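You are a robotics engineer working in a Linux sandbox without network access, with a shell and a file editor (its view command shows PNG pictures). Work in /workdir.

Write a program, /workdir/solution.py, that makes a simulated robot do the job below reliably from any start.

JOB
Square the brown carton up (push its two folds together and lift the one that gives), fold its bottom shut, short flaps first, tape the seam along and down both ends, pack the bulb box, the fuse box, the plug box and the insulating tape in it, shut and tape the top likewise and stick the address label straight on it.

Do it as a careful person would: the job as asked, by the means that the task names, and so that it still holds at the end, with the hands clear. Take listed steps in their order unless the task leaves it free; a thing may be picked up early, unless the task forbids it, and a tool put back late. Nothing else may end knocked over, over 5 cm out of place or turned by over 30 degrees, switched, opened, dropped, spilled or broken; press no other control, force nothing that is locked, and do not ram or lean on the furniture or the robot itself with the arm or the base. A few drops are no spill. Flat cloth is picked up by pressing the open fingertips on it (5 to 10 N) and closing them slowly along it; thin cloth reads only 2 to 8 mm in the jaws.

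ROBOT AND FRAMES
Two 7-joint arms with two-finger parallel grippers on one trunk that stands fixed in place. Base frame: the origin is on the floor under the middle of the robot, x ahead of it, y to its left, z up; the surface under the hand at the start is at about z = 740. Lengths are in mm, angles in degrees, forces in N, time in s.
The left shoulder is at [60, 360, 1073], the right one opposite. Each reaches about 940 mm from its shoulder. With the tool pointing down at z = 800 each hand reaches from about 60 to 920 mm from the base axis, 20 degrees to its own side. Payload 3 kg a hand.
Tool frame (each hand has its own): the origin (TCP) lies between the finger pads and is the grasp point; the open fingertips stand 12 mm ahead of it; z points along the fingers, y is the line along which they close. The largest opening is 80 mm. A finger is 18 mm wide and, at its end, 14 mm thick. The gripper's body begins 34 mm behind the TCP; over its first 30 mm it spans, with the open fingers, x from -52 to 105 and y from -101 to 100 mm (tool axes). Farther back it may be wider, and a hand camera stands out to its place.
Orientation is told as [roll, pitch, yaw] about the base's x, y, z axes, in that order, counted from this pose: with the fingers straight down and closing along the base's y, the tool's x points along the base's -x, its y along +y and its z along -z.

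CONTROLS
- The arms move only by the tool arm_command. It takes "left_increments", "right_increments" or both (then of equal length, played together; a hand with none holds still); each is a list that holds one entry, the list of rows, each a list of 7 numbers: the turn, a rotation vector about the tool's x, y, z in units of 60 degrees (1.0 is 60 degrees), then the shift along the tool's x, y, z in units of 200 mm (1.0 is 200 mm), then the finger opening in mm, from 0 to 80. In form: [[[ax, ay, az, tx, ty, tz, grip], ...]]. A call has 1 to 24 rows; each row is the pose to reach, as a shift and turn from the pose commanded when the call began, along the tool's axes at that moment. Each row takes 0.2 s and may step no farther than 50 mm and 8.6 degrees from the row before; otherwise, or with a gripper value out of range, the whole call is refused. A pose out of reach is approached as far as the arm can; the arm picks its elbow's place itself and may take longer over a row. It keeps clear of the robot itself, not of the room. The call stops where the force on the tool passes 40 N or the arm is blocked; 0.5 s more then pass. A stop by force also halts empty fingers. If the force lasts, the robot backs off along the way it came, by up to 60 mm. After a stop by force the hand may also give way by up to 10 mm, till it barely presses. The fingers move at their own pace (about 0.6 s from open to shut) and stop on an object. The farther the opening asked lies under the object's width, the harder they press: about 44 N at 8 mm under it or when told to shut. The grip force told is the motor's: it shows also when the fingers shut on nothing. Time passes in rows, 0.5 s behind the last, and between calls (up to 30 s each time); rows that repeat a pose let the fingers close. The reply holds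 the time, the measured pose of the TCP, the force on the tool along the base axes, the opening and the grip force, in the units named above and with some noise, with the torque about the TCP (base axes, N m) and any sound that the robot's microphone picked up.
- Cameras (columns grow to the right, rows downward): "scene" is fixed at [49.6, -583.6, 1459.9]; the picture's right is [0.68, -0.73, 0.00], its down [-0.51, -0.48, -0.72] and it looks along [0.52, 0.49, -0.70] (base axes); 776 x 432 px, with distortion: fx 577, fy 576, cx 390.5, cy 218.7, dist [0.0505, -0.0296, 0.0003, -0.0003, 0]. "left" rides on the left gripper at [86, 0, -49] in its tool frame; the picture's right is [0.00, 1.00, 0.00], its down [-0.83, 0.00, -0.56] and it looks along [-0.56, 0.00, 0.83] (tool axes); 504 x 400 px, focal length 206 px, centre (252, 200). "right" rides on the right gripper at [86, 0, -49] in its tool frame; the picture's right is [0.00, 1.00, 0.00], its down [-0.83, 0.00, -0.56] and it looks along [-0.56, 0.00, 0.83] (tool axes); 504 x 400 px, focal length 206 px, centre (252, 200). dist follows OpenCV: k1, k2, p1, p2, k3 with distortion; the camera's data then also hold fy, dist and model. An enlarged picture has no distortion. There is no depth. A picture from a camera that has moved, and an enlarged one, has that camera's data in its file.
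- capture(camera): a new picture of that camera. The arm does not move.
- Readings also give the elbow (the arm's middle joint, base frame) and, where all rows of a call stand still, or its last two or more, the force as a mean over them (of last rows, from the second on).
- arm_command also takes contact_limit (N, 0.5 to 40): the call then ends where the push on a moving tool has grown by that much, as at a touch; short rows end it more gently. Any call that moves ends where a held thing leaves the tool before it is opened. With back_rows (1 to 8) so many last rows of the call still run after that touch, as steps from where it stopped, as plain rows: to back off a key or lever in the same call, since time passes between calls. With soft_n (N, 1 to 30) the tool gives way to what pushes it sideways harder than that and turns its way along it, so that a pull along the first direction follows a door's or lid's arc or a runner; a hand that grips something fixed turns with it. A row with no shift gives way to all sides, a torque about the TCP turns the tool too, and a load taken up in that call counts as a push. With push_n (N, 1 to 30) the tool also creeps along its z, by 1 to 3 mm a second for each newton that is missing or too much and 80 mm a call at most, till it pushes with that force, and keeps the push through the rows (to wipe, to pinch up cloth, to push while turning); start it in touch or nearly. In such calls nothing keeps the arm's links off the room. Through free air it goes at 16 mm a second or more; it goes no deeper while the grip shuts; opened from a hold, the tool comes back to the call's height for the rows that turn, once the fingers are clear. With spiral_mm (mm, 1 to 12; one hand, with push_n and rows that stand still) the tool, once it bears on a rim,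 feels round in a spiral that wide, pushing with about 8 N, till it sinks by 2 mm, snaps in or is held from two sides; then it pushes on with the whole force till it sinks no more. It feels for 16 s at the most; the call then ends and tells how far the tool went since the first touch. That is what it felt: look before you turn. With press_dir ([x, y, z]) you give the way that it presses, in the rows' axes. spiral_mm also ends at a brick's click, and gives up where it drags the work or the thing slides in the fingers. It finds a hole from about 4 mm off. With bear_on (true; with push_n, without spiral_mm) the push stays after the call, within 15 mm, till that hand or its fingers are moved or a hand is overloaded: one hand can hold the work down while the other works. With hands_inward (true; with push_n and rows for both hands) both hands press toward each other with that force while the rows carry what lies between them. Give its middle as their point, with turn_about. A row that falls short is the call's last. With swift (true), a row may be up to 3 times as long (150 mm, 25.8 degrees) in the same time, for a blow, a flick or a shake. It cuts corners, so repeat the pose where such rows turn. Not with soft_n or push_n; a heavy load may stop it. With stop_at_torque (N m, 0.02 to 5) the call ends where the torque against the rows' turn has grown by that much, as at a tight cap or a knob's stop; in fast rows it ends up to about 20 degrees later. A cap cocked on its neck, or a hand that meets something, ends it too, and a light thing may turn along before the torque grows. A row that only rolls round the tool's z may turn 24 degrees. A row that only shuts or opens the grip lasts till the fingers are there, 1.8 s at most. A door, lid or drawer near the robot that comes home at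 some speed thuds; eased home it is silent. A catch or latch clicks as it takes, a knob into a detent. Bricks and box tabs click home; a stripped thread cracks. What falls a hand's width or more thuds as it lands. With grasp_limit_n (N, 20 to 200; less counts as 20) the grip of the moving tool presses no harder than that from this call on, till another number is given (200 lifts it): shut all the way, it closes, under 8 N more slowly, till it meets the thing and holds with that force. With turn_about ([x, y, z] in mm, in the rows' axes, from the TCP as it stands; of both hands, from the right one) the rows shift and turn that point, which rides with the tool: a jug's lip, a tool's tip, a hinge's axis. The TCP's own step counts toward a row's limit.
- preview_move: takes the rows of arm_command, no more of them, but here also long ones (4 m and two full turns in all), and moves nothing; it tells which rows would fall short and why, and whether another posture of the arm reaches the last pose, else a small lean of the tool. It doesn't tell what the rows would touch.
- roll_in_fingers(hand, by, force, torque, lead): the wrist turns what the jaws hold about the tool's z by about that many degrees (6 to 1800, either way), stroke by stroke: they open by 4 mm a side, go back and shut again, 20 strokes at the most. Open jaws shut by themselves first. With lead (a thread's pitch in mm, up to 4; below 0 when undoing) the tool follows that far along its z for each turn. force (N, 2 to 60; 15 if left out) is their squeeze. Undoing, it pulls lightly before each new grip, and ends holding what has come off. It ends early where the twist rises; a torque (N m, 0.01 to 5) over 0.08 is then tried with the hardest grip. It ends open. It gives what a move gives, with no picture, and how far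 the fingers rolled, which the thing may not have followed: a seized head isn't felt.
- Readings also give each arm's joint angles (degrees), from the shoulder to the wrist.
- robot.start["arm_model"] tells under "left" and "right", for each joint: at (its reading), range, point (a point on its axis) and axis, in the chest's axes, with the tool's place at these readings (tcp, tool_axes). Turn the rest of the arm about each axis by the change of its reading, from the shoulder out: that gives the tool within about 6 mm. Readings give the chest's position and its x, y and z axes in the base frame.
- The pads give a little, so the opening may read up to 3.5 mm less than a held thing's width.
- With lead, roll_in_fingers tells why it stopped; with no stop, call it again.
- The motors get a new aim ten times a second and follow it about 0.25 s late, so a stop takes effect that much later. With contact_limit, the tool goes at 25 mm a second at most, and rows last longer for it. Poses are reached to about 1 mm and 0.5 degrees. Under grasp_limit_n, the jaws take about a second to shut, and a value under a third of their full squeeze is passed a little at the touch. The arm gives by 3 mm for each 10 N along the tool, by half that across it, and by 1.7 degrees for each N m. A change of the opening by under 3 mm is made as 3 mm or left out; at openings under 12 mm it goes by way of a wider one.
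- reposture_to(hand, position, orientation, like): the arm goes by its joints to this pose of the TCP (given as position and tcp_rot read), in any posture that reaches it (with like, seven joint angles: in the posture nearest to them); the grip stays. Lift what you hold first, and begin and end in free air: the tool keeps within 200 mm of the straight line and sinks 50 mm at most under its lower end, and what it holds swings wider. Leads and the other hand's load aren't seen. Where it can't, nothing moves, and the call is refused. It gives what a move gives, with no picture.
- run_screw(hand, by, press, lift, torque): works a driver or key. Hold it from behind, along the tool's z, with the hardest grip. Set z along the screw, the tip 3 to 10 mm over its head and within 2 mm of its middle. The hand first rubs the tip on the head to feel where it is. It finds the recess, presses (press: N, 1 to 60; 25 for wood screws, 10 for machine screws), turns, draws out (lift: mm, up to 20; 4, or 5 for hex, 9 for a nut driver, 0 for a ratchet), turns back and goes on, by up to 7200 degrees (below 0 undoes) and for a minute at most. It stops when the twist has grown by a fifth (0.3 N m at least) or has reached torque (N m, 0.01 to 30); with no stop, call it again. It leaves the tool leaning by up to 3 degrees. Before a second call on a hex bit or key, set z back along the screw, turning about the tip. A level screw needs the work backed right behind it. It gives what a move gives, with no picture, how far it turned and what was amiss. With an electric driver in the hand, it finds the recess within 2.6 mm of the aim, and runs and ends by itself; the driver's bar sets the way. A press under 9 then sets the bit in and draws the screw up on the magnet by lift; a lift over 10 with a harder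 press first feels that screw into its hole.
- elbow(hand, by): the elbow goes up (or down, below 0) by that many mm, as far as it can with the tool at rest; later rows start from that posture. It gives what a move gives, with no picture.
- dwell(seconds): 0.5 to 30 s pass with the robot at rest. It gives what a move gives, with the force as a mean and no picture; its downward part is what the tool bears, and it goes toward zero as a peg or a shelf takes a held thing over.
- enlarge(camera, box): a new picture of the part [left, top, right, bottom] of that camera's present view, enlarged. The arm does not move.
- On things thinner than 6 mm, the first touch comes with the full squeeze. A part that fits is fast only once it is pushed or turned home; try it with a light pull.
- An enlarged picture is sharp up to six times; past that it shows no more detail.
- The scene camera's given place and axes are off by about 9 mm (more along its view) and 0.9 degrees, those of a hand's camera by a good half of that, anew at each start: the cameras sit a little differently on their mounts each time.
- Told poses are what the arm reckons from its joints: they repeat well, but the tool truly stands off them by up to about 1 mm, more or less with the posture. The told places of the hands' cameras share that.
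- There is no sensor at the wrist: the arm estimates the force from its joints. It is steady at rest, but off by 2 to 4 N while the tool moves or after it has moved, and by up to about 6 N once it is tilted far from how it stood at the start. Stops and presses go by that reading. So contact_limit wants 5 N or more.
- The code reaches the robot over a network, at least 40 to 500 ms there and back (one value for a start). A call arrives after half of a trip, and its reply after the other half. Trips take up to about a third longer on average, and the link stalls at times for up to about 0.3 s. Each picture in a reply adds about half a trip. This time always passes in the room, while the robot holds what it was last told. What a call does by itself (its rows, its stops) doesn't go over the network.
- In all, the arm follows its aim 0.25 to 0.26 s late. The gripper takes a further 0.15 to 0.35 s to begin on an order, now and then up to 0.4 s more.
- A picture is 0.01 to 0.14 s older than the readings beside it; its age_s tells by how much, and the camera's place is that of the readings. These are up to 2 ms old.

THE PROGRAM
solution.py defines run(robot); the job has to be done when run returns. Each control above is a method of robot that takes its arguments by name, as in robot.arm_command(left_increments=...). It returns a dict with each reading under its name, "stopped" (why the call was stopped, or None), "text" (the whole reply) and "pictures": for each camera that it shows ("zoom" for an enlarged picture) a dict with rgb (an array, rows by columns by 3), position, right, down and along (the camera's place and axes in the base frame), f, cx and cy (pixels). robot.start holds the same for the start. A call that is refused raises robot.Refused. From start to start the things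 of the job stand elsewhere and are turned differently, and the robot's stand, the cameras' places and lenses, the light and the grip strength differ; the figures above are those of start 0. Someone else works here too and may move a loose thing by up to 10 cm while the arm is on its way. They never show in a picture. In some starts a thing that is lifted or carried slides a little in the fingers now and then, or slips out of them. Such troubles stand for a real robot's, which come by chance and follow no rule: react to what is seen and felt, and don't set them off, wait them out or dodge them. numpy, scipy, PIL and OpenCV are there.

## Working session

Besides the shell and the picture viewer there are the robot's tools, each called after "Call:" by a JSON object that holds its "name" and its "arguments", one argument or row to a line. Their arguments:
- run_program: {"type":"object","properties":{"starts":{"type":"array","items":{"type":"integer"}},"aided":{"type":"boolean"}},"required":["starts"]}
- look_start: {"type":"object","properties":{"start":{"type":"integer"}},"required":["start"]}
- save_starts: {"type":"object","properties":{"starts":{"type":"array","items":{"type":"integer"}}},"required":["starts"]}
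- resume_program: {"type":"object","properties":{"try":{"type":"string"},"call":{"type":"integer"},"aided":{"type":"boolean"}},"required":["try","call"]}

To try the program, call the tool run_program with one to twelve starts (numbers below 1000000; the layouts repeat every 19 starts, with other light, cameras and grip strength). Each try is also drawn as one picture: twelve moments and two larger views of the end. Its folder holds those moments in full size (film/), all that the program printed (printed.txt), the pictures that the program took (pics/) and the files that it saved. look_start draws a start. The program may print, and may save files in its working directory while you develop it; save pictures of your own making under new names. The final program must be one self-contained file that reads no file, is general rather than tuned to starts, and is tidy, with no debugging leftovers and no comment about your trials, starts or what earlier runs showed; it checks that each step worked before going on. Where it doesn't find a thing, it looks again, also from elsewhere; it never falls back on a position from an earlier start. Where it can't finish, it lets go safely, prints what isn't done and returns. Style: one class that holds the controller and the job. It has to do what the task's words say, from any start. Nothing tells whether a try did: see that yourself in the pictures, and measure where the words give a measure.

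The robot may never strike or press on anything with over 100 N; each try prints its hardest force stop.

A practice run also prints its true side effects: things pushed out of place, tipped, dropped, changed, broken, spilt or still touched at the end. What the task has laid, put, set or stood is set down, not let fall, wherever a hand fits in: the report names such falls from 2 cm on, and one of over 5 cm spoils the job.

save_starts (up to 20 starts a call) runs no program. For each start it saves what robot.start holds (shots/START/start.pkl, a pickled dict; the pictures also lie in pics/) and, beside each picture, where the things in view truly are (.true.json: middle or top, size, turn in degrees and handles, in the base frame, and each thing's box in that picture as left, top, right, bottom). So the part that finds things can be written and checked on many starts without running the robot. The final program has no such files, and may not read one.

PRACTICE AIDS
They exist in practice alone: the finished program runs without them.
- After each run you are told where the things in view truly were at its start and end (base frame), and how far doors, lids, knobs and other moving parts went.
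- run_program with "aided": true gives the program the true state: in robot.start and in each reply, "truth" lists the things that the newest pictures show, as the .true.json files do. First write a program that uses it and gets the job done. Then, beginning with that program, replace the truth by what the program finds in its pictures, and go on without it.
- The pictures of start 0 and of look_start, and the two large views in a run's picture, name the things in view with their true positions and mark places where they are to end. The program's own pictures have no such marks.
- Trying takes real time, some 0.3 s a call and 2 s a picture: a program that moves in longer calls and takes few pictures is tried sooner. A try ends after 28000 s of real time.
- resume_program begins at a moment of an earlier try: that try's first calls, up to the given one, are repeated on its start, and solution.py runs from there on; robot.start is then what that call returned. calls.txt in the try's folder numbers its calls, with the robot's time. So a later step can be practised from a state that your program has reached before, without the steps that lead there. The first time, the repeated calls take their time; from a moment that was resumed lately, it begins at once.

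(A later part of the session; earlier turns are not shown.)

```bash
cd /workdir && for x in "095_start70 365" "095_start74 371" "090_start54 412" "095_start66 454" "095_start64 226"; do set -- $x; echo == $1; grep -B3 -A6 "^$2 " runs/$1/log.txt | sed -E 's/ T\[[^]]*\]//g; s/ q\[[^]]*\]//g' | cut -c1-200; done; sed -n '/    def take(self/,/    def label_pose/p' src/d_job.py
```

```text
== 095_start70
362 repostu t721   |r [591 -150 975] [0 30 -91] F[0 2 2] w58.6 g18
363 arm_com t722   |r [591 -150 935] [0 30 -90] F[-2 1 2] w58.6 g18
364 arm_com t729 {'contact_limit': 14} STOP stopped in row 20 (right hand): the force on the tool changed by as much as was asked; the commanded pose now lies on the row's line, as far along as the to
365 arm_com t730 {'contact_limit': 17}  |r [591 -151 792] [0 29 -91] F[-4 -1 17] w58.6 g17
366 arm_com t733 {'grasp_limit_n': 200}  |r [591 -151 792] [0 28 -91] F[0 0 3] w74.7 g0
367 arm_com t736   |r [591 -151 974] [0 30 -90] F[0 3 1] w74.7 g0
368 capture t0 {'camera': 'right'} 
# inside plug box True [0.6 45.1 764 ] True
# PHASE 13 packing the insulating tape
369 repostu t738   |r [633 -98 1024] [20 13 -38] F[0 1 1] w74.7 g0
== 095_start74
368 repostu t838   |r [546 -245 975] [0 30 -89] F[1 0 -2] w58.5 g18
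369 arm_com t839   |r [546 -245 935] [0 30 -90] F[1 0 -2] w58.5 g18
370 arm_com t846 {'contact_limit': 14} STOP stopped in row 20 (right hand): the force on the tool changed by as much as was asked; the commanded pose now lies on the row's line, as far along as the to
371 arm_com t848 {'contact_limit': 17}  |r [546 -246 791] [0 28 -90] F[-3 -1 15] w58.5 g18
372 arm_com t851 {'grasp_limit_n': 200}  |r [546 -246 792] [0 28 -90] F[1 0 -2] w74.6 g0
373 arm_com t854   |r [546 -246 975] [0 30 -90] F[1 1 -2] w74.6 g0
374 capture t0 {'camera': 'right'} 
# inside plug box True [0.4 42.3 764 ] True
# PHASE 13 packing the insulating tape
375 repostu t857   |r [594 -36 975] [0 20 -86] F[0 0 -1] w74.6 g0
== 090_start54
409 repostu t822   |r [600 -264 975] [0 30 -89] F[0 0 0] w58.8 g18
410 arm_com t823   |r [601 -265 934] [0 30 -90] F[1 1 0] w58.8 g18
411 arm_com t830 {'contact_limit': 14} STOP stopped in row 21 (right hand): the force on the tool changed by as much as was asked; the commanded pose now lies on the row's line, as far along as the to
412 arm_com t831 {'contact_limit': 17}  |r [602 -266 792] [0 28 -90] F[-1 0 14] w58.8 g18
413 arm_com t834 {'grasp_limit_n': 200}  |r [602 -266 792] [0 28 -90] F[0 0 -1] w74.7 g0
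414 arm_com t836   |r [601 -265 974] [0 30 -90] F[0 -1 -2] w74.7 g0
415 capture t0 {'camera': 'right'} 
# inside plug box True [1.6 44.1 764 ] True
# PHASE 13 packing the insulating tape
416 repostu t840   |r [599 -225 1044] [17 7 -35] F[1 0 -1] w74.7 g0
== 095_start66
451 repostu t894   |r [543 -186 975] [0 25 -91] F[3 3 -2] w53.3 g19
452 arm_com t895   |r [543 -186 952] [0 25 -91] F[1 1 -2] w53.3 g20
453 arm_com t902 {'contact_limit': 14} STOP stopped in row 20 (right hand): the force on the tool changed by as much as was asked; the commanded pose now lies on the row's line, as far along as the to
454 arm_com t904 {'contact_limit': 17}  |r [545 -186 810] [0 25 -91] F[1 0 14] w52.5 g17
455 arm_com t906 {'grasp_limit_n': 200}  |r [545 -186 811] [0 25 -91] F[1 -1 -2] w68.5 g0
456 arm_com t909   |r [543 -186 975] [0 25 -91] F[2 2 -2] w68.5 g0
457 capture t0 {'camera': 'right'} 
# inside insulating tape True [2.8 44.5 793 ] True
# PHASE 14 raising the flaps
458 repostu t911   |r [527 -233 1026] [12 10 -38] F[3 2 -1] w68.5 g0
== 095_start64
223 arm_com t436   |r [470 -171 1105] [37 70 -15] F[1 0 15] w22.1 g32 >>heard: rip
224 arm_com t438   |l [392 -239 953] [0 -28 -14] F[1 1 0] w80.1 g0
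225 arm_com t440   |l [335 -92 993] [0 -28 -40] F[0 0 1] w80.1 g0
226 arm_com t445   |r [352 -270 1106] [37 70 -15] F[1 2 16] w22.1 g32 >>heard: rip, rip, rip, rip, rip
227 arm_com t448   |r [281 -329 1106] [68 52 13] F[0 -1 -1] w22.1 g33
228 arm_com t450   |l [476 -170 983] [0 -28 -60] F[-1 1 2] w80.1 g0
229 arm_com t453   |l [477 -170 933] [0 -28 -60] F[0 1 8] w79.8 g0
230 arm_com t457   |r [206 -392 998] [84 17 23] F[0 2 -1] w22.1 g32
231 arm_com t459   |r [209 -389 998] [84 17 23] F[-2 2 -2] w22.1 g32
232 arm_com t460   |r [210 -388 999] [84 17 23] F[-1 2 -2] w22.1 g32
    def take(self, name, hand, grasp):
        """Looks at one of the goods from close by and lifts it.  False if it has to be tried anew."""
        self.stage([{hand: [self.over(grasp), grasp]}], self.small_things())
        self.play([{hand: [shifted(grasp, 110 * UP)]}])
        before = self.places[name]
        if not self.find_near(hand, name, 6):
            if np.linalg.norm(self.places[name] - before) < 6:
                self.missed.append(grasp[1])
            return False
        turn = yawed(self.places[name][2] - before[2])
        grasp = self.places[name] * (1, 1, 0) + turn @ (grasp[0] - before * (1, 1, 0)), turn @ grasp[1], grasp[2]
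        self.play([{hand: [shifted(grasp, 35 * UP)]}])
        if self.lower(hand, grasp, 9):
            self.grip(hand, 0, grasp_limit_n=20)
            if min(abs(self.opening(hand) - side) for side in self.lies[name][:2]) < 5:
                self.pick_up(hand, name, functools.partial(self.set_down, name, hand, grasp, self.places[name]))
                self.loads[hand] = np.array([(0, 0, 10, 55)])
                self.play([{hand: [shifted(self.over(grasp), 0, 0)]}])
                return True
        self.missed.append(grasp[1])
        self.retrace()
        self.find_again(name)
        return False

    def set_down(self, name, hand, release, place, below=0, above=15):
        """Lowers one of the goods till it bears on something, which may be so much below or above what is planned."""
        self.stage([{hand: [shifted(self.over(release), 0, 0), shifted(release, 0, 0)]}], self.small_things())
        self.play([{hand: [shifted(release, 150 * UP, 0)]}])
        self.lower(hand, shifted(release, (1 - below) * UP, 0), 14, 4 if below else 8)
        if not self.holds(hand):
            raise RuntimeError('the ' + name + ' has slipped out')
        if self.aim[hand][0][2] > release[0][2] + above:
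            self.packing_side *= -1
            self.play([{hand: [shifted(self.over(release), 0, 0)], 'step': 20}])
            raise RuntimeError('the ' + name + ' does not go down')
        opening = min(self.opening(hand) + 16, 80)
        self.grip(hand, opening, grasp_limit_n=200)
        self.put_down(hand, name, place)
        self.play([{hand: [shifted(self.over(release), 0, opening)], 'step': 20}])

    def pack(self, name):
        for _ in range(4):
            if name in self.packed:
                break
            way, inside = self.next_transfer(name)
            if way is None:
                self.carry_for([self.raising(), self.packing_costs], False, 110, self.crowding)
                continue
            _, hand, grasp, release, place = way
            if not self.take(name, hand, grasp):
                continue
            if inside and self.jumbled:
                height = release[0][2] - grasp[0][2]
                self.set_down(name, hand, release, place, height, self.top() - TABLE - 10 - height - self.lies[name][2])
            else:
                self.set_down(name, hand, release, place)
            if inside:
                del self.things[name]
                if not self.find_inside([self.look(hand)], name):
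                    self.find_again(name)
        return name in self.packed

    # ------------------------------------------------------------------ the label

    @staticmethod
    def label_pose(edge, flip, x, z, pitch, opening):
```

```bash
cd /workdir && sleep 570; cat d0.txt d1.txt | wc -l
```

```text
9
```

```bash
cd /workdir && sleep 575; cat d0.txt d1.txt | wc -l
```

```text
17
```

```bash
cd /workdir && while pgrep -f dry2.py >/dev/null; do sleep 5; done; cut -c1-330 dryall.txt
```

```text
0 |0 |1 [ 499 -237 0] drag[-18 -11 26] [ 499 -237 0] |2 [ 409 -213 20] |3 |4 [ 451 -213 40] |5 |6 |7 [ 529 -333 0] |8 [ 584 -261 0] |9 |10 r3 |11 r4 |12 r7 |13 r7 |14 |15 [ 544 -213 0] |16 [ 511 -189 40] |17 |18 |19 |20 calls 506 t1026 cpu114 []
1 |0 |1 [ 439 -279 0] drag[-44 -24 0] [ 439 -279 0] |2 [ 409 -231 10] |3 |4 [ 481 -255 30] |5 |6 |7 [ 529 -231 30] |8 [ 569 -303 0] |9 |10 r4 |11 r4 |12 r8 |13 r5 |14 |15 [ 544 -255 0] |16 [ 511 -255 30] |17 |18 |19 |20 calls 520 t1049 cpu115 []
2 |0 |1 [ 514 -114 30] drag[-37 59 -7] [ 514 -114 30] |2 [ 409 -138 10] |3 |4 [ 466 -186 40] |5 |6 |7 [ 559 -258 0] |8 [ 569 -162 0] |9 |10 r5 |11 r5 |12 l14 |13 r6 |14 |15 [ 514 -138 0] |16 [ 556 -114 30] |17 |18 |19 |20 calls 508 t1030 cpu145 []
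3 |0 |1 [ 504 -229 0] drag[-29 -24 0] [ 504 -229 0] |2 [ 459 -157 10] |3 |4 [ 486 -253 30] |5 |6 |7 [ 519 -301 0] |8 [ 589 -253 0] |9 |10 r4 |11 r5 |12 r7 |13 r5 |14 |15 [ 564 -205 0] |16 [ 531 -181 40] |17 |18 |19 |20 calls 505 t1024 cpu129 []
4 |0 |1 [ 489 -227 -10] drag[-18 11 -28] [ 489 -227 -10] |2 [ 459 -155 10] |3 |4 [ 471 -179 40] |5 |6 |7 [ 519 -299 0] |8 [ 589 -251 0] |9 |10 r6 |11 r4 |12 r7 |13 r13 |14 |15 [ 564 -227 0] |16 [ 531 -179 40] |17 |18 |19 |20 calls 499 t1016 cpu135 []
5 |0 |1 [ 490 -242 20] |2 [ 444 -177 10] |3 |4 [ 486 -177 40] |5 |6 |7 [ 489 -345 0] |8 [ 574 -201 0] |9 |10 r4 |11 r5 |12 r7 |13 r6 |14 |15 [ 574 -201 0] |16 [ 516 -201 40] |17 |18 |19 |20 calls 497 t1011 cpu105 []
6 |0 |1 [ 449 -186 0] drag[ 67 -21 4] [ 449 -186 0] |2 [ 374 -258 20] |3 |4 [ 446 -186 40] |5 |6 |7 [ 509 -306 0] |8 [ 549 -162 0] |9 |10 r5 |11 r4 |12 r7 |13 l14 |14 |15 [ 494 -162 0] |16 [ 491 -186 40] |17 |18 |19 |20 calls 505 t1026 cpu124 []
7 |0 |1 [ 479 -133 0] drag[ 80 47 -11] [ 479 -133 0] |2 [ 344 -229 20] |3 |4 [ 431 -205 40] |5 |6 |7 [ 479 -253 20] !work/tip_on_end24 |8 [ 519 -133 0] !work/tip_upright18 |9 |10 r4 |11 r5 |12 l7>[309 50 -90] r6 |13 r6 |14 |15 [ 479 -109 0] |16 [ 476 -181 40] |17 |18 |19 |20 calls 540 t1087 cpu83 []
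8 |0 |1 [ 459 -228 0] drag[-79 -5 -13] [ 459 -228 0] |2 [ 459 -156 10] |3 |4 [ 486 -252 30] |5 |6 |7 [ 534 -276 0] |8 [ 574 -228 0] |9 |10 r4 |11 r5 |12 l4>[ 409 0 -225] r6 |13 r5 |14 |15 [ 564 -204 0] |16 [ 531 -180 40] |17 |18 |19 |20 calls 517 t1050 cpu132 []
9 |0 |1 [ 494 -177 10] drag[33 1 10] [ 494 -177 10] !work/square_up16 |2 [ 389 -225 20] |3 |4 [ 446 -201 40] |5 |6 |7 [ 509 -273 20] |8 [ 564 -249 0] !work/tip_upright15 |9 |10 r5 |11 r4 |12 l5>[ 434 0 -270] r6 |13 r7 |14 |15 [ 509 -153 0] |16 [ 491 -201 40] |17 |18 |19 |20 calls 535 t1078 cpu119 []
10 |0 |1 [ 554 -255 0] drag[-44 -10 11] [ 554 -255 0] |2 [ 494 -183 10] |3 |4 [ 521 -231 30] |5 |6 |7 [ 554 -183 0] |8 [ 594 -231 0] |9 |10 r5 |11 r5 |12 r8 |13 r8 |14 |15 [ 569 -207 0] |16 [ 566 -183 30] |17 |18 |19 |20 calls 498 t1014 cpu121 []
11 |0 |1 [ 574 -251 10] drag[-4 15 6] [ 574 -251 10] !work/square_up15 |2 [ 409 -299 10] |3 |4 [ 466 -299 30] |5 |6 |7 [ 529 -251 30] |8 [ 569 -323 0] |9 |10 r4 |11 r5 |12 l4>[ 384 -100 -45] r5 |13 r5 |14 |15 [ 529 -251 0] |16 [ 526 -251 30] |17 |18 |19 |20 calls 528 t1066 cpu171 []
12 |0 |1 [ 434 -248 0] drag[28 14 14] !work/square_up17 [ 434 -248 0] |2 [ 389 -224 20] |3 |4 [ 446 -200 40] |5 |6 |7 [ 494 -368 0] |8 [ 534 -320 0] |9 |10 r4 |11 r5 |12 r6 |13 r6 |14 |15 [ 494 -248 0] |16 [ 521 -248 30] |17 |18 |19 |20 calls 512 t1036 cpu112 []
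13 |0 |1 [ 544 -208 10] drag[-76 21 11] [ 544 -208 10] |2 [ 529 -160 10] |3 |4 [ 586 -208 20] |5 |6 |7 [ 574 -160 0] |8 [ 599 -184 0] |9 |10 r7 |11 r7 |12 r15 |13 r12 |14 |15 [ 599 -184 0] |16 [ 586 -136 30] |17 |18 |19 |20 calls 503 t1021 cpu96 []
14 |0 |1 [ 509 -105 20] drag[ 15 -40 34] [ 509 -105 20] drag[ 25 -36 26] [ 494 -129 10] drag[ 11 -36 44] [ 509 -105 20] drag[15 24 10] [ 509 -105 20] |2 [ 374 -201 10] |3 |4 [ 461 -177 40] |5 |6 |7 [ 524 -249 0] |8 [ 579 -177 0] |9 |10 r4 |11 r6 |12 r18 |13 r6 |14 |15 [ 479 -129 -10] |16 [ 491 -177 40] |17 |18 |19 |20 calls 547 
15 |0 |1 [ 404 -277 10] drag[-32 -22 3] [ 404 -277 10] |2 [ 374 -325 20] |3 |4 [ 461 -277 30] |5 |6 |7 [ 509 -277 20] |8 [ 519 -349 0] |9 |10 r4 |11 r4 |12 r13 |13 r5 |14 |15 [ 479 -325 0] |16 [ 506 -253 30] |17 |18 |19 |20 calls 516 t1042 cpu108 []
16 |0 |1 [ 499 -231 20] drag[31 -8 26] [ 499 -231 20] |2 [ 424 -183 10] |3 |4 [ 451 -207 40] |5 |6 |7 [ 529 -231 30] |8 [ 569 -303 0] |9 |10 r4 |11 r4 |12 l4>[ 384 -75 -225] r5 |13 r5 |14 |15 [ 544 -255 0] |16 [ 511 -255 30] |17 |18 |19 |20 calls 536 t1081 cpu122 []
17 |0 |1 [ 464 -229 20] drag[ 31 -24 20] [ 464 -229 20] |2 [ 374 -229 20] |3 |4 [ 446 -205 40] |5 |6 |7 [ 509 -349 0] |8 [ 534 -277 0] |9 |10 r3 |11 r5 |12 r14 |13 r8 |14 |15 [ 539 -229 0] |16 [ 506 -205 40] |17 |18 |19 |20 calls 512 t1036 cpu140 []
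18 |0 |1 [ 464 -179 0] drag[65 10 5] [ 464 -179 0] |2 [ 389 -227 20] |3 |4 [ 461 -203 40] |5 |6 |7 [ 524 -227 30] |8 [ 564 -203 0] |9 |10 r4 |11 r5 |12 r10 |13 r5 |14 |15 [ 524 -203 10] |16 [ 506 -203 40] |17 |18 |19 |20 calls 538 t1079 cpu93 []
```

```bash
cd /workdir && python3 mk.py && rm -rf src_102 && cp -r src src_102
```

```text
(no output)
```

Call:
{"name": "run_program", "arguments": {
  "starts": [100,101,102,104,106,108,109,110,112,116],
  "aided": true
}}

```text
start 100: the program ran to its end; ended at 1265 s after 626 calls; force stops 0; side effects: none; picture: runs/102_start100/film.png
truly, at the start (base frame, mm): brown carton middle [464.0, -172.0, 742.0], turned -70.0 degrees; bulb box middle [429.0, 34.0, 760.0], turned -114.0 degrees; brown carton inside top [422.0, -187.0, 818.0], turned -70.0 degrees; fuse box middle [455.0, 156.0, 752.0], turned -109.0 degrees; plug box middle [531.0, 182.0, 760.0], turned 94.0 degrees; insulating tape middle [567.0, 45.0, 749.0], turned -177.0 degrees; address label middle [676.0, 57.0, 815.0], turned -92.0 degrees; brown carton back wall middle [515.0, -313.0, 751.0], turned to 178.0 degrees (shut 90.0, open 0.0); brown carton right wall middle [527.0, -346.0, 744.0], turned to 2.0 degrees (shut 90.0, open 0.0); brown carton back top flap middle [599.0, -282.0, 751.0], turned to 0.0 degrees (shut 90.0, open 0.0); brown carton right top flap middle [607.0, -317.0, 744.0], turned to -0.0 degrees (shut 90.0, open 0.0); brown carton back bottom flap middle [432.0, -343.0, 751.0], turned to 0.0 degrees (shut 90.0, open 0.0); brown carton right bottom flap middle [448.0, -375.0, 744.0], turned to -0.0 degrees (shut 90.0, open 0.0); label feeder middle [702.0, 56.0, 777.0], turned -92.0 degrees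; red tape gun middle [568.0, -509.0, 769.0], turned -3.0 degrees; brown carton front top flap middle [547.0, -142.0, 742.0], turned to 0.0 degrees (shut 90.0, open 0.0)
truly, at the end (base frame, mm): brown carton middle [466.0, -148.0, 792.0], turned 40.0 degrees; bulb box middle [537.0, -231.0, 764.0], turned -50.0 degrees; brown carton inside top [515.0, -207.0, 748.0], turned 40.0 degrees; fuse box middle [538.0, -231.0, 796.0], turned -140.0 degrees; plug box middle [489.0, -171.0, 763.0], turned -141.0 degrees; insulating tape middle [490.0, -174.0, 793.0], turned -43.0 degrees; address label middle [499.0, -176.0, 845.0], turned -50.0 degrees; brown carton left top flap middle [460.0, -253.0, 839.0], turned to 90.0 degrees (shut 90.0, open 0.0)
truly, parts that move: brown carton back wall turns from 90 (shut) to 0 (open) degrees: 178 at the start, 46.2 to 178 on the way, 91.4 at the end; brown carton right wall turns from 90 (shut) to 0 (open) degrees: 2 at the start, 2 to 133.8 on the way, 88.6 at the end; brown carton back top flap turns from 90 (shut) to 0 (open) degrees: 0 at the start, -88 to 90.3 on the way, 90.2 at the end; brown carton right top flap turns from 90 (shut) to 0 (open) degrees: -0 at the start, -0 to 147.2 on the way, 90 at the end; brown carton back bottom flap turns from 90 (shut) to 0 (open) degrees: 0 at the start, -0.4 to 90.3 on the way, 90 at the end; brown carton right bottom flap turns from 90 (shut) to 0 (open) degrees: -0 at the start, -0 to 148.4 on the way, 89.7 at the end; brown carton front top flap turns from 90 (shut) to 0 (open) degrees: 0 at the start, -87.5 to 90.3 on the way, 90.3 at the end; brown carton front bottom flap turns from 90 (shut) to 0 (open) degrees: 0 at the start, 0 to 90.3 on the way, 90 at the end

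start 101: the program ran to its end; ended at 1260 s after 645 calls; force stops 0; side effects: none; picture: runs/102_start101/film.png
truly, at the start (base frame, mm): brown carton middle [387.0, -90.0, 742.0], turned -94.0 degrees; bulb box middle [397.0, 98.0, 760.0], turned 47.0 degrees; brown carton inside top [343.0, -87.0, 818.0], turned -94.0 degrees; fuse box middle [360.0, 204.0, 752.0], turned 7.0 degrees; plug box middle [449.0, 198.0, 760.0], turned 91.0 degrees; insulating tape middle [556.0, 58.0, 749.0], turned -54.0 degrees; address label middle [544.0, 194.0, 815.0], turned -80.0 degrees; carton leaflet middle [786.0, -145.0, 873.0], turned -94.0 degrees; brown carton front top flap middle [476.0, -97.0, 742.0], turned to 0.0 degrees (shut 90.0, open 0.0); brown carton back top flap middle [464.0, -247.0, 751.0], turned to 0.0 degrees (shut 90.0, open 0.0); label feeder middle [570.0, 199.0, 777.0], turned -80.0 degrees; brown carton left top flap middle [474.0, -62.0, 748.0], turned to 0.0 degrees (shut 90.0, open 0.0); brown carton back wall middle [376.0, -240.0, 751.0], turned to 178.0 degrees (shut 90.0, open 0.0); brown carton left wall middle [390.0, -55.0, 748.0], turned to 2.0 degrees (shut 90.0, open 0.0); box file middle [813.0, 165.0, 890.0], turned -88.0 degrees; brown carton right wall middle [373.0, -275.0, 744.0], turned to 2.0 degrees (shut 90.0, open 0.0)
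truly, at the end (base frame, mm): brown carton middle [441.0, -133.0, 792.0], turned 40.0 degrees; bulb box middle [509.0, -210.0, 764.0], turned 129.0 degrees; brown carton inside top [490.0, -192.0, 748.0], turned 40.0 degrees; fuse box middle [512.0, -215.0, 796.0], turned -51.0 degrees; plug box middle [461.0, -154.0, 763.0], turned -139.0 degrees; insulating tape middle [462.0, -155.0, 793.0], turned 14.0 degrees; address label middle [470.0, -162.0, 845.0], turned -51.0 degrees; red tape gun middle [500.0, -483.0, 769.0], turned 8.0 degrees; brown carton left top flap middle [434.0, -236.0, 839.0], turned to 90.2 degrees (shut 90.0, open 0.0)
truly, parts that move: brown carton front top flap turns from 90 (shut) to 0 (open) degrees: 0 at the start, -87.5 to 90.3 on the way, 90.3 at the end; brown carton back top flap turns from 90 (shut) to 0 (open) degrees: 0 at the start, -88.8 to 90.3 on the way, 90.2 at the end; brown carton left top flap turns from 90 (shut) to 0 (open) degrees: 0 at the start, 0 to 149 on the way, 90.2 at the end; brown carton back wall turns from 90 (shut) to 0 (open) degrees: 178 at the start, 46.1 to 178 on the way, 92 at the end; brown carton left wall turns from 90 (shut) to 0 (open) degrees: 2 at the start, 2 to 133.9 on the way, 88 at the end; brown carton right wall turns from 90 (shut) to 0 (open) degrees: 2 at the start, 2 to 133.9 on the way, 88 at the end; brown carton back bottom flap turns from 90 (shut) to 0 (open) degrees: 0 at the start, -0.1 to 90.4 on the way, 90 at the end; brown carton left bottom flap turns from 90 (shut) to 0 (open) degrees: 0 at the start, 0 to 149.3 on the way, 89.7 at the end

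start 102: the program ran to its end; ended at 1602 s after 716 calls; force stops 0; side effects: none; picture: runs/102_start102/film.png
truly, at the start (base frame, mm): brown carton middle [385.0, -107.0, 742.0], turned -79.0 degrees; bulb box middle [327.0, 94.0, 760.0], turned 59.0 degrees; brown carton inside top [341.0, -116.0, 819.0], turned -79.0 degrees; fuse box middle [331.0, 236.0, 752.0], turned 39.0 degrees; plug box middle [452.0, 228.0, 760.0], turned -172.0 degrees; insulating tape middle [424.0, 134.0, 749.0], turned 46.0 degrees; address label middle [574.0, 203.0, 815.0], turned -83.0 degrees; carton leaflet middle [757.0, -188.0, 873.0], turned -94.0 degrees; brown carton back top flap middle [502.0, -236.0, 751.0], turned to 0.0 degrees (shut 90.0, open 0.0); label feeder middle [600.0, 206.0, 777.0], turned -83.0 degrees; brown carton front top flap middle [472.0, -89.0, 742.0], turned to 0.0 degrees (shut 90.0, open 0.0); brown carton back wall middle [414.0, -254.0, 751.0], turned to 178.0 degrees (shut 90.0, open 0.0); brown carton left top flap middle [462.0, -56.0, 748.0], turned to 0.0 degrees (shut 90.0, open 0.0); brown carton right wall middle [421.0, -288.0, 744.0], turned to 2.0 degrees (shut 90.0, open 0.0); red tape gun middle [451.0, -428.0, 769.0], turned 19.0 degrees; brown carton left wall middle [378.0, -72.0, 748.0], turned to 2.0 degrees (shut 90.0, open 0.0)
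truly, at the end (base frame, mm): brown carton middle [427.0, -126.0, 792.0], turned 40.0 degrees; plug box middle [454.0, -151.0, 763.0], turned -140.0 degrees; insulating tape middle [458.0, -155.0, 793.0], turned -179.0 degrees; address label middle [458.0, -156.0, 845.0], turned -50.0 degrees; red tape gun middle [458.0, -425.0, 769.0], turned 19.0 degrees; brown carton left top flap middle [420.0, -230.0, 839.0], turned to 90.0 degrees (shut 90.0, open 0.0)
truly, parts that move: brown carton back top flap turns from 90 (shut) to 0 (open) degrees: 0 at the start, -87.8 to 90.3 on the way, 90.2 at the end; brown carton front top flap turns from 90 (shut) to 0 (open) degrees: 0 at the start, -87.8 to 90.3 on the way, 90.3 at the end; brown carton back wall turns from 90 (shut) to 0 (open) degrees: 178 at the start, 45.4 to 178 on the way, 91.4 at the end; brown carton left top flap turns from 90 (shut) to 0 (open) degrees: 0 at the start, 0 to 147.5 on the way, 90 at the end; brown carton right wall turns from 90 (shut) to 0 (open) degrees: 2 at the start, 2 to 134.6 on the way, 88.6 at the end; brown carton left wall turns from 90 (shut) to 0 (open) degrees: 2 at the start, 2 to 134.6 on the way, 88.6 at the end; brown carton back bottom flap turns from 90 (shut) to 0 (open) degrees: 0 at the start, -0.2 to 90.3 on the way, 90 at the end; brown carton right bottom flap turns from 90 (shut) to 0 (open) degrees: -0 at the start, -0 to 148 on the way, 89.7 at the end
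Trouble: stopped (right hand): the held thing left the tool; the commanded pose is now the measured one

start 104: the program ran to its end; ended at 1808 s after 756 calls; force stops 0; side effects: none; picture: runs/102_start104/film.png
truly, at the start (base frame, mm): brown carton middle [461.0, -104.0, 742.0], turned -90.0 degrees; bulb box middle [444.0, 76.0, 760.0], turned 78.0 degrees; brown carton inside top [416.0, -104.0, 818.0], turned -90.0 degrees; fuse box middle [318.0, 143.0, 752.0], turned -169.0 degrees; plug box middle [469.0, 197.0, 760.0], turned 178.0 degrees; insulating tape middle [554.0, 90.0, 749.0], turned -35.0 degrees; address label middle [571.0, 205.0, 815.0], turned -86.0 degrees; label feeder middle [597.0, 207.0, 777.0], turned -86.0 degrees; box file middle [813.0, 165.0, 890.0], turned -88.0 degrees; brown carton left wall middle [461.0, -69.0, 748.0], turned to 2.0 degrees (shut 90.0, open 0.0); brown carton front top flap middle [550.0, -103.0, 742.0], turned to 0.0 degrees (shut 90.0, open 0.0); brown carton left top flap middle [546.0, -68.0, 748.0], turned to 0.0 degrees (shut 90.0, open 0.0); brown carton back wall middle [462.0, -254.0, 751.0], turned to 178.0 degrees (shut 90.0, open 0.0); brown carton back top flap middle [551.0, -253.0, 751.0], turned to 0.0 degrees (shut 90.0, open 0.0); brown carton left bottom flap middle [376.0, -69.0, 748.0], turned to 0.0 degrees (shut 90.0, open 0.0); brown carton front bottom flap middle [372.0, -104.0, 742.0], turned to 0.0 degrees (shut 90.0, open 0.0)
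truly, at the end (base frame, mm): brown carton middle [436.0, -147.0, 792.0], turned 40.0 degrees; plug box middle [461.0, -170.0, 763.0], turned -140.0 degrees; insulating tape middle [451.0, -175.0, 793.0], turned 28.0 degrees; address label middle [469.0, -173.0, 845.0], turned -50.0 degrees; red tape gun middle [479.0, -471.0, 769.0], turned 11.0 degrees; brown carton left top flap middle [430.0, -251.0, 839.0], turned to 90.0 degrees (shut 90.0, open 0.0); brown carton left wall middle [402.0, -276.0, 792.0], turned to 88.1 degrees (shut 90.0, open 0.0)
truly, parts that move: brown carton left wall turns from 90 (shut) to 0 (open) degrees: 2 at the start, 2 to 134 on the way, 88.1 at the end; brown carton front top flap turns from 90 (shut) to 0 (open) degrees: 0 at the start, -87.9 to 90.3 on the way, 90.3 at the end; brown carton left top flap turns from 90 (shut) to 0 (open) degrees: 0 at the start, -0.2 to 147.7 on the way, 90 at the end; brown carton back wall turns from 90 (shut) to 0 (open) degrees: 178 at the start, 46 to 178 on the way, 91.9 at the end; brown carton back top flap turns from 90 (shut) to 0 (open) degrees: 0 at the start, -87.2 to 90.3 on the way, 90.2 at the end; brown carton left bottom flap turns from 90 (shut) to 0 (open) degrees: 0 at the start, 0 to 148.7 on the way, 89.7 at the end; brown carton front bottom flap turns from 90 (shut) to 0 (open) degrees: 0 at the start, 0 to 90.3 on the way, 90 at the end; brown carton back bottom flap turns from 90 (shut) to 0 (open) degrees: 0 at the start, -0.1 to 90.3 on the way, 90 at the end
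Trouble: stopped in row 4 (right hand): the held thing left the tool; the commanded pose is now the measured one
Trouble: stopped (right hand): the held thing left the tool; the commanded pose is now the measured one
Trouble: stopped in row 4 (left hand): the held thing left the tool; the commanded pose is now the measured one

start 106: the program ran to its end; ended at 1470 s after 696 calls; force stops 0; side effects: none; picture: runs/102_start106/film.png
truly, at the start (base frame, mm): brown carton middle [573.0, -191.0, 742.0], turned -86.0 degrees; bulb box middle [369.0, -106.0, 760.0], turned -29.0 degrees; brown carton inside top [528.0, -194.0, 818.0], turned -86.0 degrees; fuse box middle [417.0, 44.0, 752.0], turned 91.0 degrees; plug box middle [513.0, 85.0, 760.0], turned -19.0 degrees; insulating tape middle [502.0, -21.0, 749.0], turned -123.0 degrees; address label middle [614.0, 72.0, 815.0], turned -85.0 degrees; box file middle [863.0, 65.0, 890.0], turned -88.0 degrees; label feeder middle [640.0, 74.0, 777.0], turned -85.0 degrees; brown carton back bottom flap middle [495.0, -347.0, 751.0], turned to 0.0 degrees (shut 90.0, open 0.0); brown carton right bottom flap middle [501.0, -381.0, 744.0], turned to -0.0 degrees (shut 90.0, open 0.0); brown carton front bottom flap middle [484.0, -197.0, 742.0], turned to 0.0 degrees (shut 90.0, open 0.0); brown carton back wall middle [584.0, -340.0, 751.0], turned to 178.0 degrees (shut 90.0, open 0.0); brown carton left bottom flap middle [485.0, -162.0, 748.0], turned to 0.0 degrees (shut 90.0, open 0.0); brown carton right wall middle [586.0, -375.0, 744.0], turned to 2.0 degrees (shut 90.0, open 0.0); brown carton left wall middle [570.0, -156.0, 748.0], turned to 2.0 degrees (shut 90.0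, open 0.0)
truly, at the end (base frame, mm): brown carton middle [484.0, -191.0, 792.0], turned 29.0 degrees; bulb box middle [542.0, -282.0, 764.0], turned 119.0 degrees; brown carton inside top [522.0, -258.0, 748.0], turned 29.0 degrees; fuse box middle [542.0, -288.0, 796.0], turned 119.0 degrees; plug box middle [504.0, -218.0, 763.0], turned -151.0 degrees; insulating tape middle [504.0, -219.0, 793.0], turned -3.0 degrees; address label middle [508.0, -223.0, 845.0], turned -60.0 degrees; brown carton left top flap middle [459.0, -292.0, 839.0], turned to 90.0 degrees (shut 90.0, open 0.0); red tape gun middle [533.0, -576.0, 769.0], turned 14.0 degrees; brown carton left wall middle [426.0, -312.0, 792.0], turned to 88.2 degrees (shut 90.0, open 0.0); brown carton back top flap middle [545.0, -290.0, 843.0], turned to 90.2 degrees (shut 90.0, open 0.0)
truly, parts that move: brown carton back bottom flap turns from 90 (shut) to 0 (open) degrees: 0 at the start, -0.3 to 90.3 on the way, 90 at the end; brown carton right bottom flap turns from 90 (shut) to 0 (open) degrees: -0 at the start, -0.1 to 147.7 on the way, 89.7 at the end; brown carton front bottom flap turns from 90 (shut) to 0 (open) degrees: 0 at the start, 0 to 90.3 on the way, 90 at the end; brown carton back wall turns from 90 (shut) to 0 (open) degrees: 178 at the start, 45.8 to 178 on the way, 91.8 at the end; brown carton left bottom flap turns from 90 (shut) to 0 (open) degrees: 0 at the start, 0 to 148.8 on the way, 89.7 at the end; brown carton right wall turns from 90 (shut) to 0 (open) degrees: 2 at the start, 2 to 134.2 on the way, 88.2 at the end; brown carton left wall turns from 90 (shut) to 0 (open) degrees: 2 at the start, 2 to 134.2 on the way, 88.2 at the end; brown carton back top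 flap turns from 90 (shut) to 0 (open) degrees: 0 at the start, -87.4 to 90.2 on the way, 90.2 at the end

start 108: the program ran to its end; ended at 1432 s after 649 calls; force stops 0; side effects: none; picture: runs/102_start108/film.png
truly, at the start (base frame, mm): brown carton middle [621.0, -154.0, 742.0], turned -91.0 degrees; bulb box middle [577.0, 95.0, 760.0], turned 3.0 degrees; brown carton inside top [576.0, -153.0, 818.0], turned -91.0 degrees; fuse box middle [505.0, 190.0, 752.0], turned -87.0 degrees; plug box middle [640.0, 180.0, 760.0], turned -59.0 degrees; insulating tape middle [575.0, 22.0, 749.0], turned -105.0 degrees; address label middle [738.0, 99.0, 815.0], turned -82.0 degrees; brown carton back bottom flap middle [530.0, -302.0, 751.0], turned to 0.0 degrees (shut 90.0, open 0.0); brown carton right bottom flap middle [533.0, -337.0, 744.0], turned to -0.0 degrees (shut 90.0, open 0.0); brown carton back wall middle [618.0, -304.0, 751.0], turned to 178.0 degrees (shut 90.0, open 0.0); brown carton right wall middle [618.0, -339.0, 744.0], turned to 2.0 degrees (shut 90.0, open 0.0); brown carton front bottom flap middle [532.0, -152.0, 742.0], turned to 0.0 degrees (shut 90.0, open 0.0); brown carton left bottom flap middle [537.0, -117.0, 748.0], turned to 0.0 degrees (shut 90.0, open 0.0); brown carton back top flap middle [707.0, -305.0, 751.0], turned to 0.0 degrees (shut 90.0, open 0.0); brown carton left wall middle [622.0, -119.0, 748.0], turned to 2.0 degrees (shut 90.0, open 0.0); label feeder middle [764.0, 103.0, 777.0], turned -82.0 degrees
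truly, at the end (base frame, mm): brown carton middle [538.0, -60.0, 792.0], turned 30.0 degrees; bulb box middle [595.0, -150.0, 764.0], turned -60.0 degrees; brown carton inside top [576.0, -126.0, 748.0], turned 30.0 degrees; fuse box middle [596.0, -152.0, 796.0], turned -148.0 degrees; plug box middle [560.0, -87.0, 763.0], turned 30.0 degrees; insulating tape middle [560.0, -89.0, 793.0], turned 73.0 degrees; address label middle [567.0, -92.0, 845.0], turned -61.0 degrees
truly, parts that move: brown carton back bottom flap turns from 90 (shut) to 0 (open) degrees: 0 at the start, -0.1 to 90.3 on the way, 90 at the end; brown carton right bottom flap turns from 90 (shut) to 0 (open) degrees: -0 at the start, -0.2 to 148.3 on the way, 89.7 at the end; brown carton back wall turns from 90 (shut) to 0 (open) degrees: 178 at the start, 46.5 to 178 on the way, 92.1 at the end; brown carton right wall turns from 90 (shut) to 0 (open) degrees: 2 at the start, 2 to 133.5 on the way, 87.9 at the end; brown carton front bottom flap turns from 90 (shut) to 0 (open) degrees: 0 at the start, 0 to 90.2 on the way, 90 at the end; brown carton left bottom flap turns from 90 (shut) to 0 (open) degrees: 0 at the start, 0 to 147.6 on the way, 89.7 at the end; brown carton back top flap turns from 90 (shut) to 0 (open) degrees: 0 at the start, -88.2 to 90.3 on the way, 90.2 at the end; brown carton left wall turns from 90 (shut) to 0 (open) degrees: 2 at the start, 2 to 133.5 on the way, 87.9 at the end

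start 109: the program ran to its end; ended at 1402 s after 672 calls; force stops 0; side effects: none; picture: runs/102_start109/film.png
truly, at the start (base frame, mm): bulb box middle [343.0, 160.0, 760.0], turned -4.0 degrees; brown carton inside top [520.0, 24.0, 818.0], turned 177.0 degrees; fuse box middle [312.0, 276.0, 752.0], turned -47.0 degrees; plug box middle [444.0, 294.0, 760.0], turned -137.0 degrees; insulating tape middle [453.0, 160.0, 749.0], turned 90.0 degrees; address label middle [558.0, 225.0, 815.0], turned -90.0 degrees; carton leaflet middle [797.0, -105.0, 873.0], turned -90.0 degrees; brown carton left top flap middle [548.0, -108.0, 748.0], turned to 0.0 degrees (shut 90.0, open 0.0); label feeder middle [584.0, 225.0, 777.0], turned -90.0 degrees; brown carton front top flap middle [513.0, -109.0, 742.0], turned to 0.0 degrees (shut 90.0, open 0.0); brown carton left wall middle [553.0, -23.0, 748.0], turned to 2.0 degrees (shut 90.0, open 0.0); brown carton back bottom flap middle [373.0, 76.0, 751.0], turned to 0.0 degrees (shut 90.0, open 0.0); brown carton left bottom flap middle [557.0, 62.0, 748.0], turned to 0.0 degrees (shut 90.0, open 0.0); brown carton front bottom flap middle [523.0, 68.0, 742.0], turned to 0.0 degrees (shut 90.0, open 0.0); brown carton right bottom flap middle [338.0, 74.0, 744.0], turned to -0.0 degrees (shut 90.0, open 0.0); brown carton back top flap middle [363.0, -101.0, 751.0], turned to 0.0 degrees (shut 90.0, open 0.0)
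truly, at the end (base frame, mm): brown carton middle [468.0, -51.0, 792.0], turned 40.0 degrees; bulb box middle [536.0, -131.0, 764.0], turned -50.0 degrees; fuse box middle [538.0, -132.0, 796.0], turned 130.0 degrees; plug box middle [489.0, -75.0, 763.0], turned 41.0 degrees; insulating tape middle [492.0, -78.0, 793.0], turned -138.0 degrees; address label middle [499.0, -77.0, 845.0], turned -50.0 degrees; red tape gun middle [458.0, -425.0, 769.0], turned 10.0 degrees
truly, parts that move: brown carton left top flap turns from 90 (shut) to 0 (open) degrees: 0 at the start, 0 to 146.6 on the way, 90 at the end; brown carton front top flap turns from 90 (shut) to 0 (open) degrees: 0 at the start, -87.1 to 90.3 on the way, 90.3 at the end; brown carton left wall turns from 90 (shut) to 0 (open) degrees: 2 at the start, 2 to 134.3 on the way, 88.6 at the end; brown carton back bottom flap turns from 90 (shut) to 0 (open) degrees: 0 at the start, -0.2 to 90.4 on the way, 90 at the end; brown carton left bottom flap turns from 90 (shut) to 0 (open) degrees: 0 at the start, 0 to 148.4 on the way, 89.7 at the end; brown carton front bottom flap turns from 90 (shut) to 0 (open) degrees: 0 at the start, 0 to 90.3 on the way, 90 at the end; brown carton right bottom flap turns from 90 (shut) to 0 (open) degrees: -0 at the start, -0 to 149.6 on the way, 89.7 at the end; brown carton back top flap turns from 90 (shut) to 0 (open) degrees: 0 at the start, -87.6 to 90.3 on the way, 90.2 at the end

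start 110: the program ran to its end; ended at 1495 s after 650 calls; force stops 0; side effects: none; picture: runs/102_start110/film.png
truly, at the start (base frame, mm): brown carton middle [427.0, -180.0, 742.0], turned -83.0 degrees; bulb box middle [330.0, 7.0, 760.0], turned -36.0 degrees; brown carton inside top [383.0, -186.0, 818.0], turned -83.0 degrees; fuse box middle [395.0, 105.0, 752.0], turned -99.0 degrees; plug box middle [560.0, 116.0, 760.0], turned -168.0 degrees; insulating tape middle [430.0, 17.0, 749.0], turned 88.0 degrees; address label middle [575.0, -6.0, 815.0], turned -111.0 degrees; box file middle [813.0, 65.0, 890.0], turned -88.0 degrees; label feeder middle [599.0, -16.0, 777.0], turned -111.0 degrees; carton leaflet middle [809.0, -281.0, 873.0], turned -92.0 degrees; brown carton back top flap middle [533.0, -319.0, 751.0], turned to 0.0 degrees (shut 90.0, open 0.0); brown carton back wall middle [445.0, -329.0, 751.0], turned to 178.0 degrees (shut 90.0, open 0.0); brown carton front top flap middle [515.0, -170.0, 742.0], turned to 0.0 degrees (shut 90.0, open 0.0); brown carton left top flap middle [507.0, -136.0, 748.0], turned to 0.0 degrees (shut 90.0, open 0.0); red tape gun middle [517.0, -577.0, 769.0], turned 11.0 degrees; brown carton back bottom flap middle [356.0, -340.0, 751.0], turned to 0.0 degrees (shut 90.0, open 0.0)
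truly, at the end (base frame, mm): brown carton middle [469.0, -191.0, 792.0], turned 30.0 degrees; bulb box middle [525.0, -282.0, 764.0], turned -61.0 degrees; fuse box middle [528.0, -286.0, 796.0], turned -61.0 degrees; plug box middle [490.0, -218.0, 763.0], turned 29.0 degrees; insulating tape middle [490.0, -221.0, 793.0], turned -93.0 degrees; address label middle [496.0, -224.0, 845.0], turned -60.0 degrees; brown carton left top flap middle [444.0, -293.0, 839.0], turned to 90.1 degrees (shut 90.0, open 0.0); red tape gun middle [521.0, -575.0, 769.0], turned 12.0 degrees; brown carton left wall middle [412.0, -312.0, 792.0], turned to 88.2 degrees (shut 90.0, open 0.0); brown carton back top flap middle [530.0, -289.0, 843.0], turned to 90.2 degrees (shut 90.0, open 0.0)
truly, parts that move: brown carton back top flap turns from 90 (shut) to 0 (open) degrees: 0 at the start, -88.4 to 90.3 on the way, 90.2 at the end; brown carton back wall turns from 90 (shut) to 0 (open) degrees: 178 at the start, 46.3 to 178 on the way, 91.8 at the end; brown carton front top flap turns from 90 (shut) to 0 (open) degrees: 0 at the start, -87 to 90.3 on the way, 90.3 at the end; brown carton left top flap turns from 90 (shut) to 0 (open) degrees: 0 at the start, 0 to 148.5 on the way, 90.1 at the end; brown carton back bottom flap turns from 90 (shut) to 0 (open) degrees: 0 at the start, -0.3 to 90.3 on the way, 90 at the end; brown carton left wall turns from 90 (shut) to 0 (open) degrees: 2 at the start, 2 to 133.7 on the way, 88.2 at the end; brown carton front bottom flap turns from 90 (shut) to 0 (open) degrees: 0 at the start, 0 to 90.3 on the way, 90 at the end; brown carton left bottom flap turns from 90 (shut) to 0 (open) degrees: 0 at the start, 0 to 148.3 on the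 way, 89.7 at the end

start 112: the program ran to its end; ended at 1678 s after 751 calls; force stops 0; side effects: none; picture: runs/102_start112/film.png
truly, at the start (base frame, mm): brown carton middle [433.0, -130.0, 742.0], turned -90.0 degrees; bulb box middle [299.0, 27.0, 760.0], turned 84.0 degrees; brown carton inside top [388.0, -130.0, 818.0], turned -90.0 degrees; fuse box middle [293.0, 169.0, 752.0], turned 81.0 degrees; plug box middle [434.0, 36.0, 760.0], turned 38.0 degrees; insulating tape middle [594.0, -35.0, 749.0], turned 126.0 degrees; address label middle [558.0, 125.0, 815.0], turned -90.0 degrees; box file middle [813.0, 115.0, 890.0], turned -88.0 degrees; label feeder middle [584.0, 125.0, 777.0], turned -90.0 degrees; brown carton back top flap middle [522.0, -280.0, 751.0], turned to 0.0 degrees (shut 90.0, open 0.0); brown carton back wall middle [433.0, -280.0, 751.0], turned to 178.0 degrees (shut 90.0, open 0.0); brown carton back bottom flap middle [344.0, -280.0, 751.0], turned to 0.0 degrees (shut 90.0, open 0.0); red tape gun middle [457.0, -531.0, 769.0], turned 10.0 degrees; brown carton front top flap middle [522.0, -130.0, 742.0], turned to 0.0 degrees (shut 90.0, open 0.0); brown carton left top flap middle [518.0, -95.0, 748.0], turned to 0.0 degrees (shut 90.0, open 0.0); carton leaflet middle [797.0, -205.0, 873.0], turned -90.0 degrees
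truly, at the end (base frame, mm): brown carton middle [443.0, -152.0, 792.0], turned 40.0 degrees; bulb box middle [514.0, -233.0, 764.0], turned 130.0 degrees; fuse box middle [515.0, -234.0, 796.0], turned 130.0 degrees; plug box middle [467.0, -176.0, 763.0], turned -143.0 degrees; insulating tape middle [467.0, -175.0, 793.0], turned 160.0 degrees; address label middle [473.0, -182.0, 845.0], turned -50.0 degrees; red tape gun middle [465.0, -532.0, 769.0], turned 10.0 degrees; brown carton left top flap middle [436.0, -256.0, 839.0], turned to 90.0 degrees (shut 90.0, open 0.0); brown carton left wall middle [408.0, -281.0, 792.0], turned to 88.2 degrees (shut 90.0, open 0.0)
truly, parts that move: brown carton back top flap turns from 90 (shut) to 0 (open) degrees: 0 at the start, -88.7 to 90.3 on the way, 90.2 at the end; brown carton back wall turns from 90 (shut) to 0 (open) degrees: 178 at the start, 46.4 to 178 on the way, 91.8 at the end; brown carton back bottom flap turns from 90 (shut) to 0 (open) degrees: 0 at the start, -0.1 to 90.3 on the way, 90 at the end; brown carton front top flap turns from 90 (shut) to 0 (open) degrees: 0 at the start, -87.2 to 90.3 on the way, 90.3 at the end; brown carton left top flap turns from 90 (shut) to 0 (open) degrees: 0 at the start, 0 to 148.6 on the way, 90 at the end; brown carton left wall turns from 90 (shut) to 0 (open) degrees: 2 at the start, 2 to 133.6 on the way, 88.2 at the end; brown carton front bottom flap turns from 90 (shut) to 0 (open) degrees: 0 at the start, 0 to 90.3 on the way, 90 at the end; brown carton left bottom flap turns from 90 (shut) to 0 (open) degrees: 0 at the start, 0 to 148.1 on the way, 89.7 at the end

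start 116: the program ran to its end; ended at 1398 s after 642 calls; force stops 0; side effects: none; picture: runs/102_start116/film.png
truly, at the start (base frame, mm): brown carton middle [506.0, -113.0, 742.0], turned -53.0 degrees; bulb box middle [366.0, 139.0, 760.0], turned -1.0 degrees; brown carton inside top [471.0, -140.0, 818.0], turned -53.0 degrees; fuse box middle [394.0, 218.0, 752.0], turned 35.0 degrees; plug box middle [495.0, 236.0, 760.0], turned 6.0 degrees; insulating tape middle [486.0, 127.0, 749.0], turned -88.0 degrees; address label middle [608.0, 143.0, 815.0], turned -88.0 degrees; label feeder middle [634.0, 144.0, 777.0], turned -88.0 degrees; brown carton left wall middle [485.0, -85.0, 748.0], turned to 2.0 degrees (shut 90.0, open 0.0); brown carton front bottom flap middle [435.0, -167.0, 742.0], turned to 0.0 degrees (shut 90.0, open 0.0); brown carton left bottom flap middle [417.0, -136.0, 748.0], turned to 0.0 degrees (shut 90.0, open 0.0); brown carton back wall middle [597.0, -232.0, 751.0], turned to 178.0 degrees (shut 90.0, open 0.0); brown carton back bottom flap middle [526.0, -286.0, 751.0], turned to 0.0 degrees (shut 90.0, open 0.0); brown carton front top flap middle [577.0, -59.0, 742.0], turned to 0.0 degrees (shut 90.0, open 0.0); brown carton left top flap middle [552.0, -33.0, 748.0], turned to 0.0 degrees (shut 90.0, open 0.0); brown carton back top flap middle [668.0, -178.0, 751.0], turned to 0.0 degrees (shut 90.0, open 0.0)
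truly, at the end (base frame, mm): brown carton middle [528.0, -80.0, 792.0], turned 30.0 degrees; bulb box middle [585.0, -174.0, 764.0], turned -60.0 degrees; brown carton inside top [566.0, -147.0, 748.0], turned 30.0 degrees; fuse box middle [587.0, -176.0, 796.0], turned -60.0 degrees; plug box middle [548.0, -107.0, 763.0], turned -149.0 degrees; insulating tape middle [545.0, -106.0, 793.0], turned 60.0 degrees; address label middle [552.0, -112.0, 845.0], turned -60.0 degrees; red tape gun middle [500.0, -454.0, 769.0], turned 15.0 degrees
truly, parts that move: brown carton left wall turns from 90 (shut) to 0 (open) degrees: 2 at the start, 2 to 134.1 on the way, 88 at the end; brown carton front bottom flap turns from 90 (shut) to 0 (open) degrees: 0 at the start, 0 to 90.3 on the way, 90 at the end; brown carton left bottom flap turns from 90 (shut) to 0 (open) degrees: 0 at the start, 0 to 147.7 on the way, 89.7 at the end; brown carton back wall turns from 90 (shut) to 0 (open) degrees: 178 at the start, 45.9 to 178 on the way, 92 at the end; brown carton back bottom flap turns from 90 (shut) to 0 (open) degrees: 0 at the start, -0.2 to 90.3 on the way, 90 at the end; brown carton front top flap turns from 90 (shut) to 0 (open) degrees: 0 at the start, -87.3 to 90.3 on the way, 90.3 at the end; brown carton left top flap turns from 90 (shut) to 0 (open) degrees: 0 at the start, 0 to 148 on the way, 90 at the end; brown carton back top flap turns from 90 (shut) to 0 (open) degrees: 0 at the start, -87.9 to 90.3 on the way, 90.2 at the end
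```

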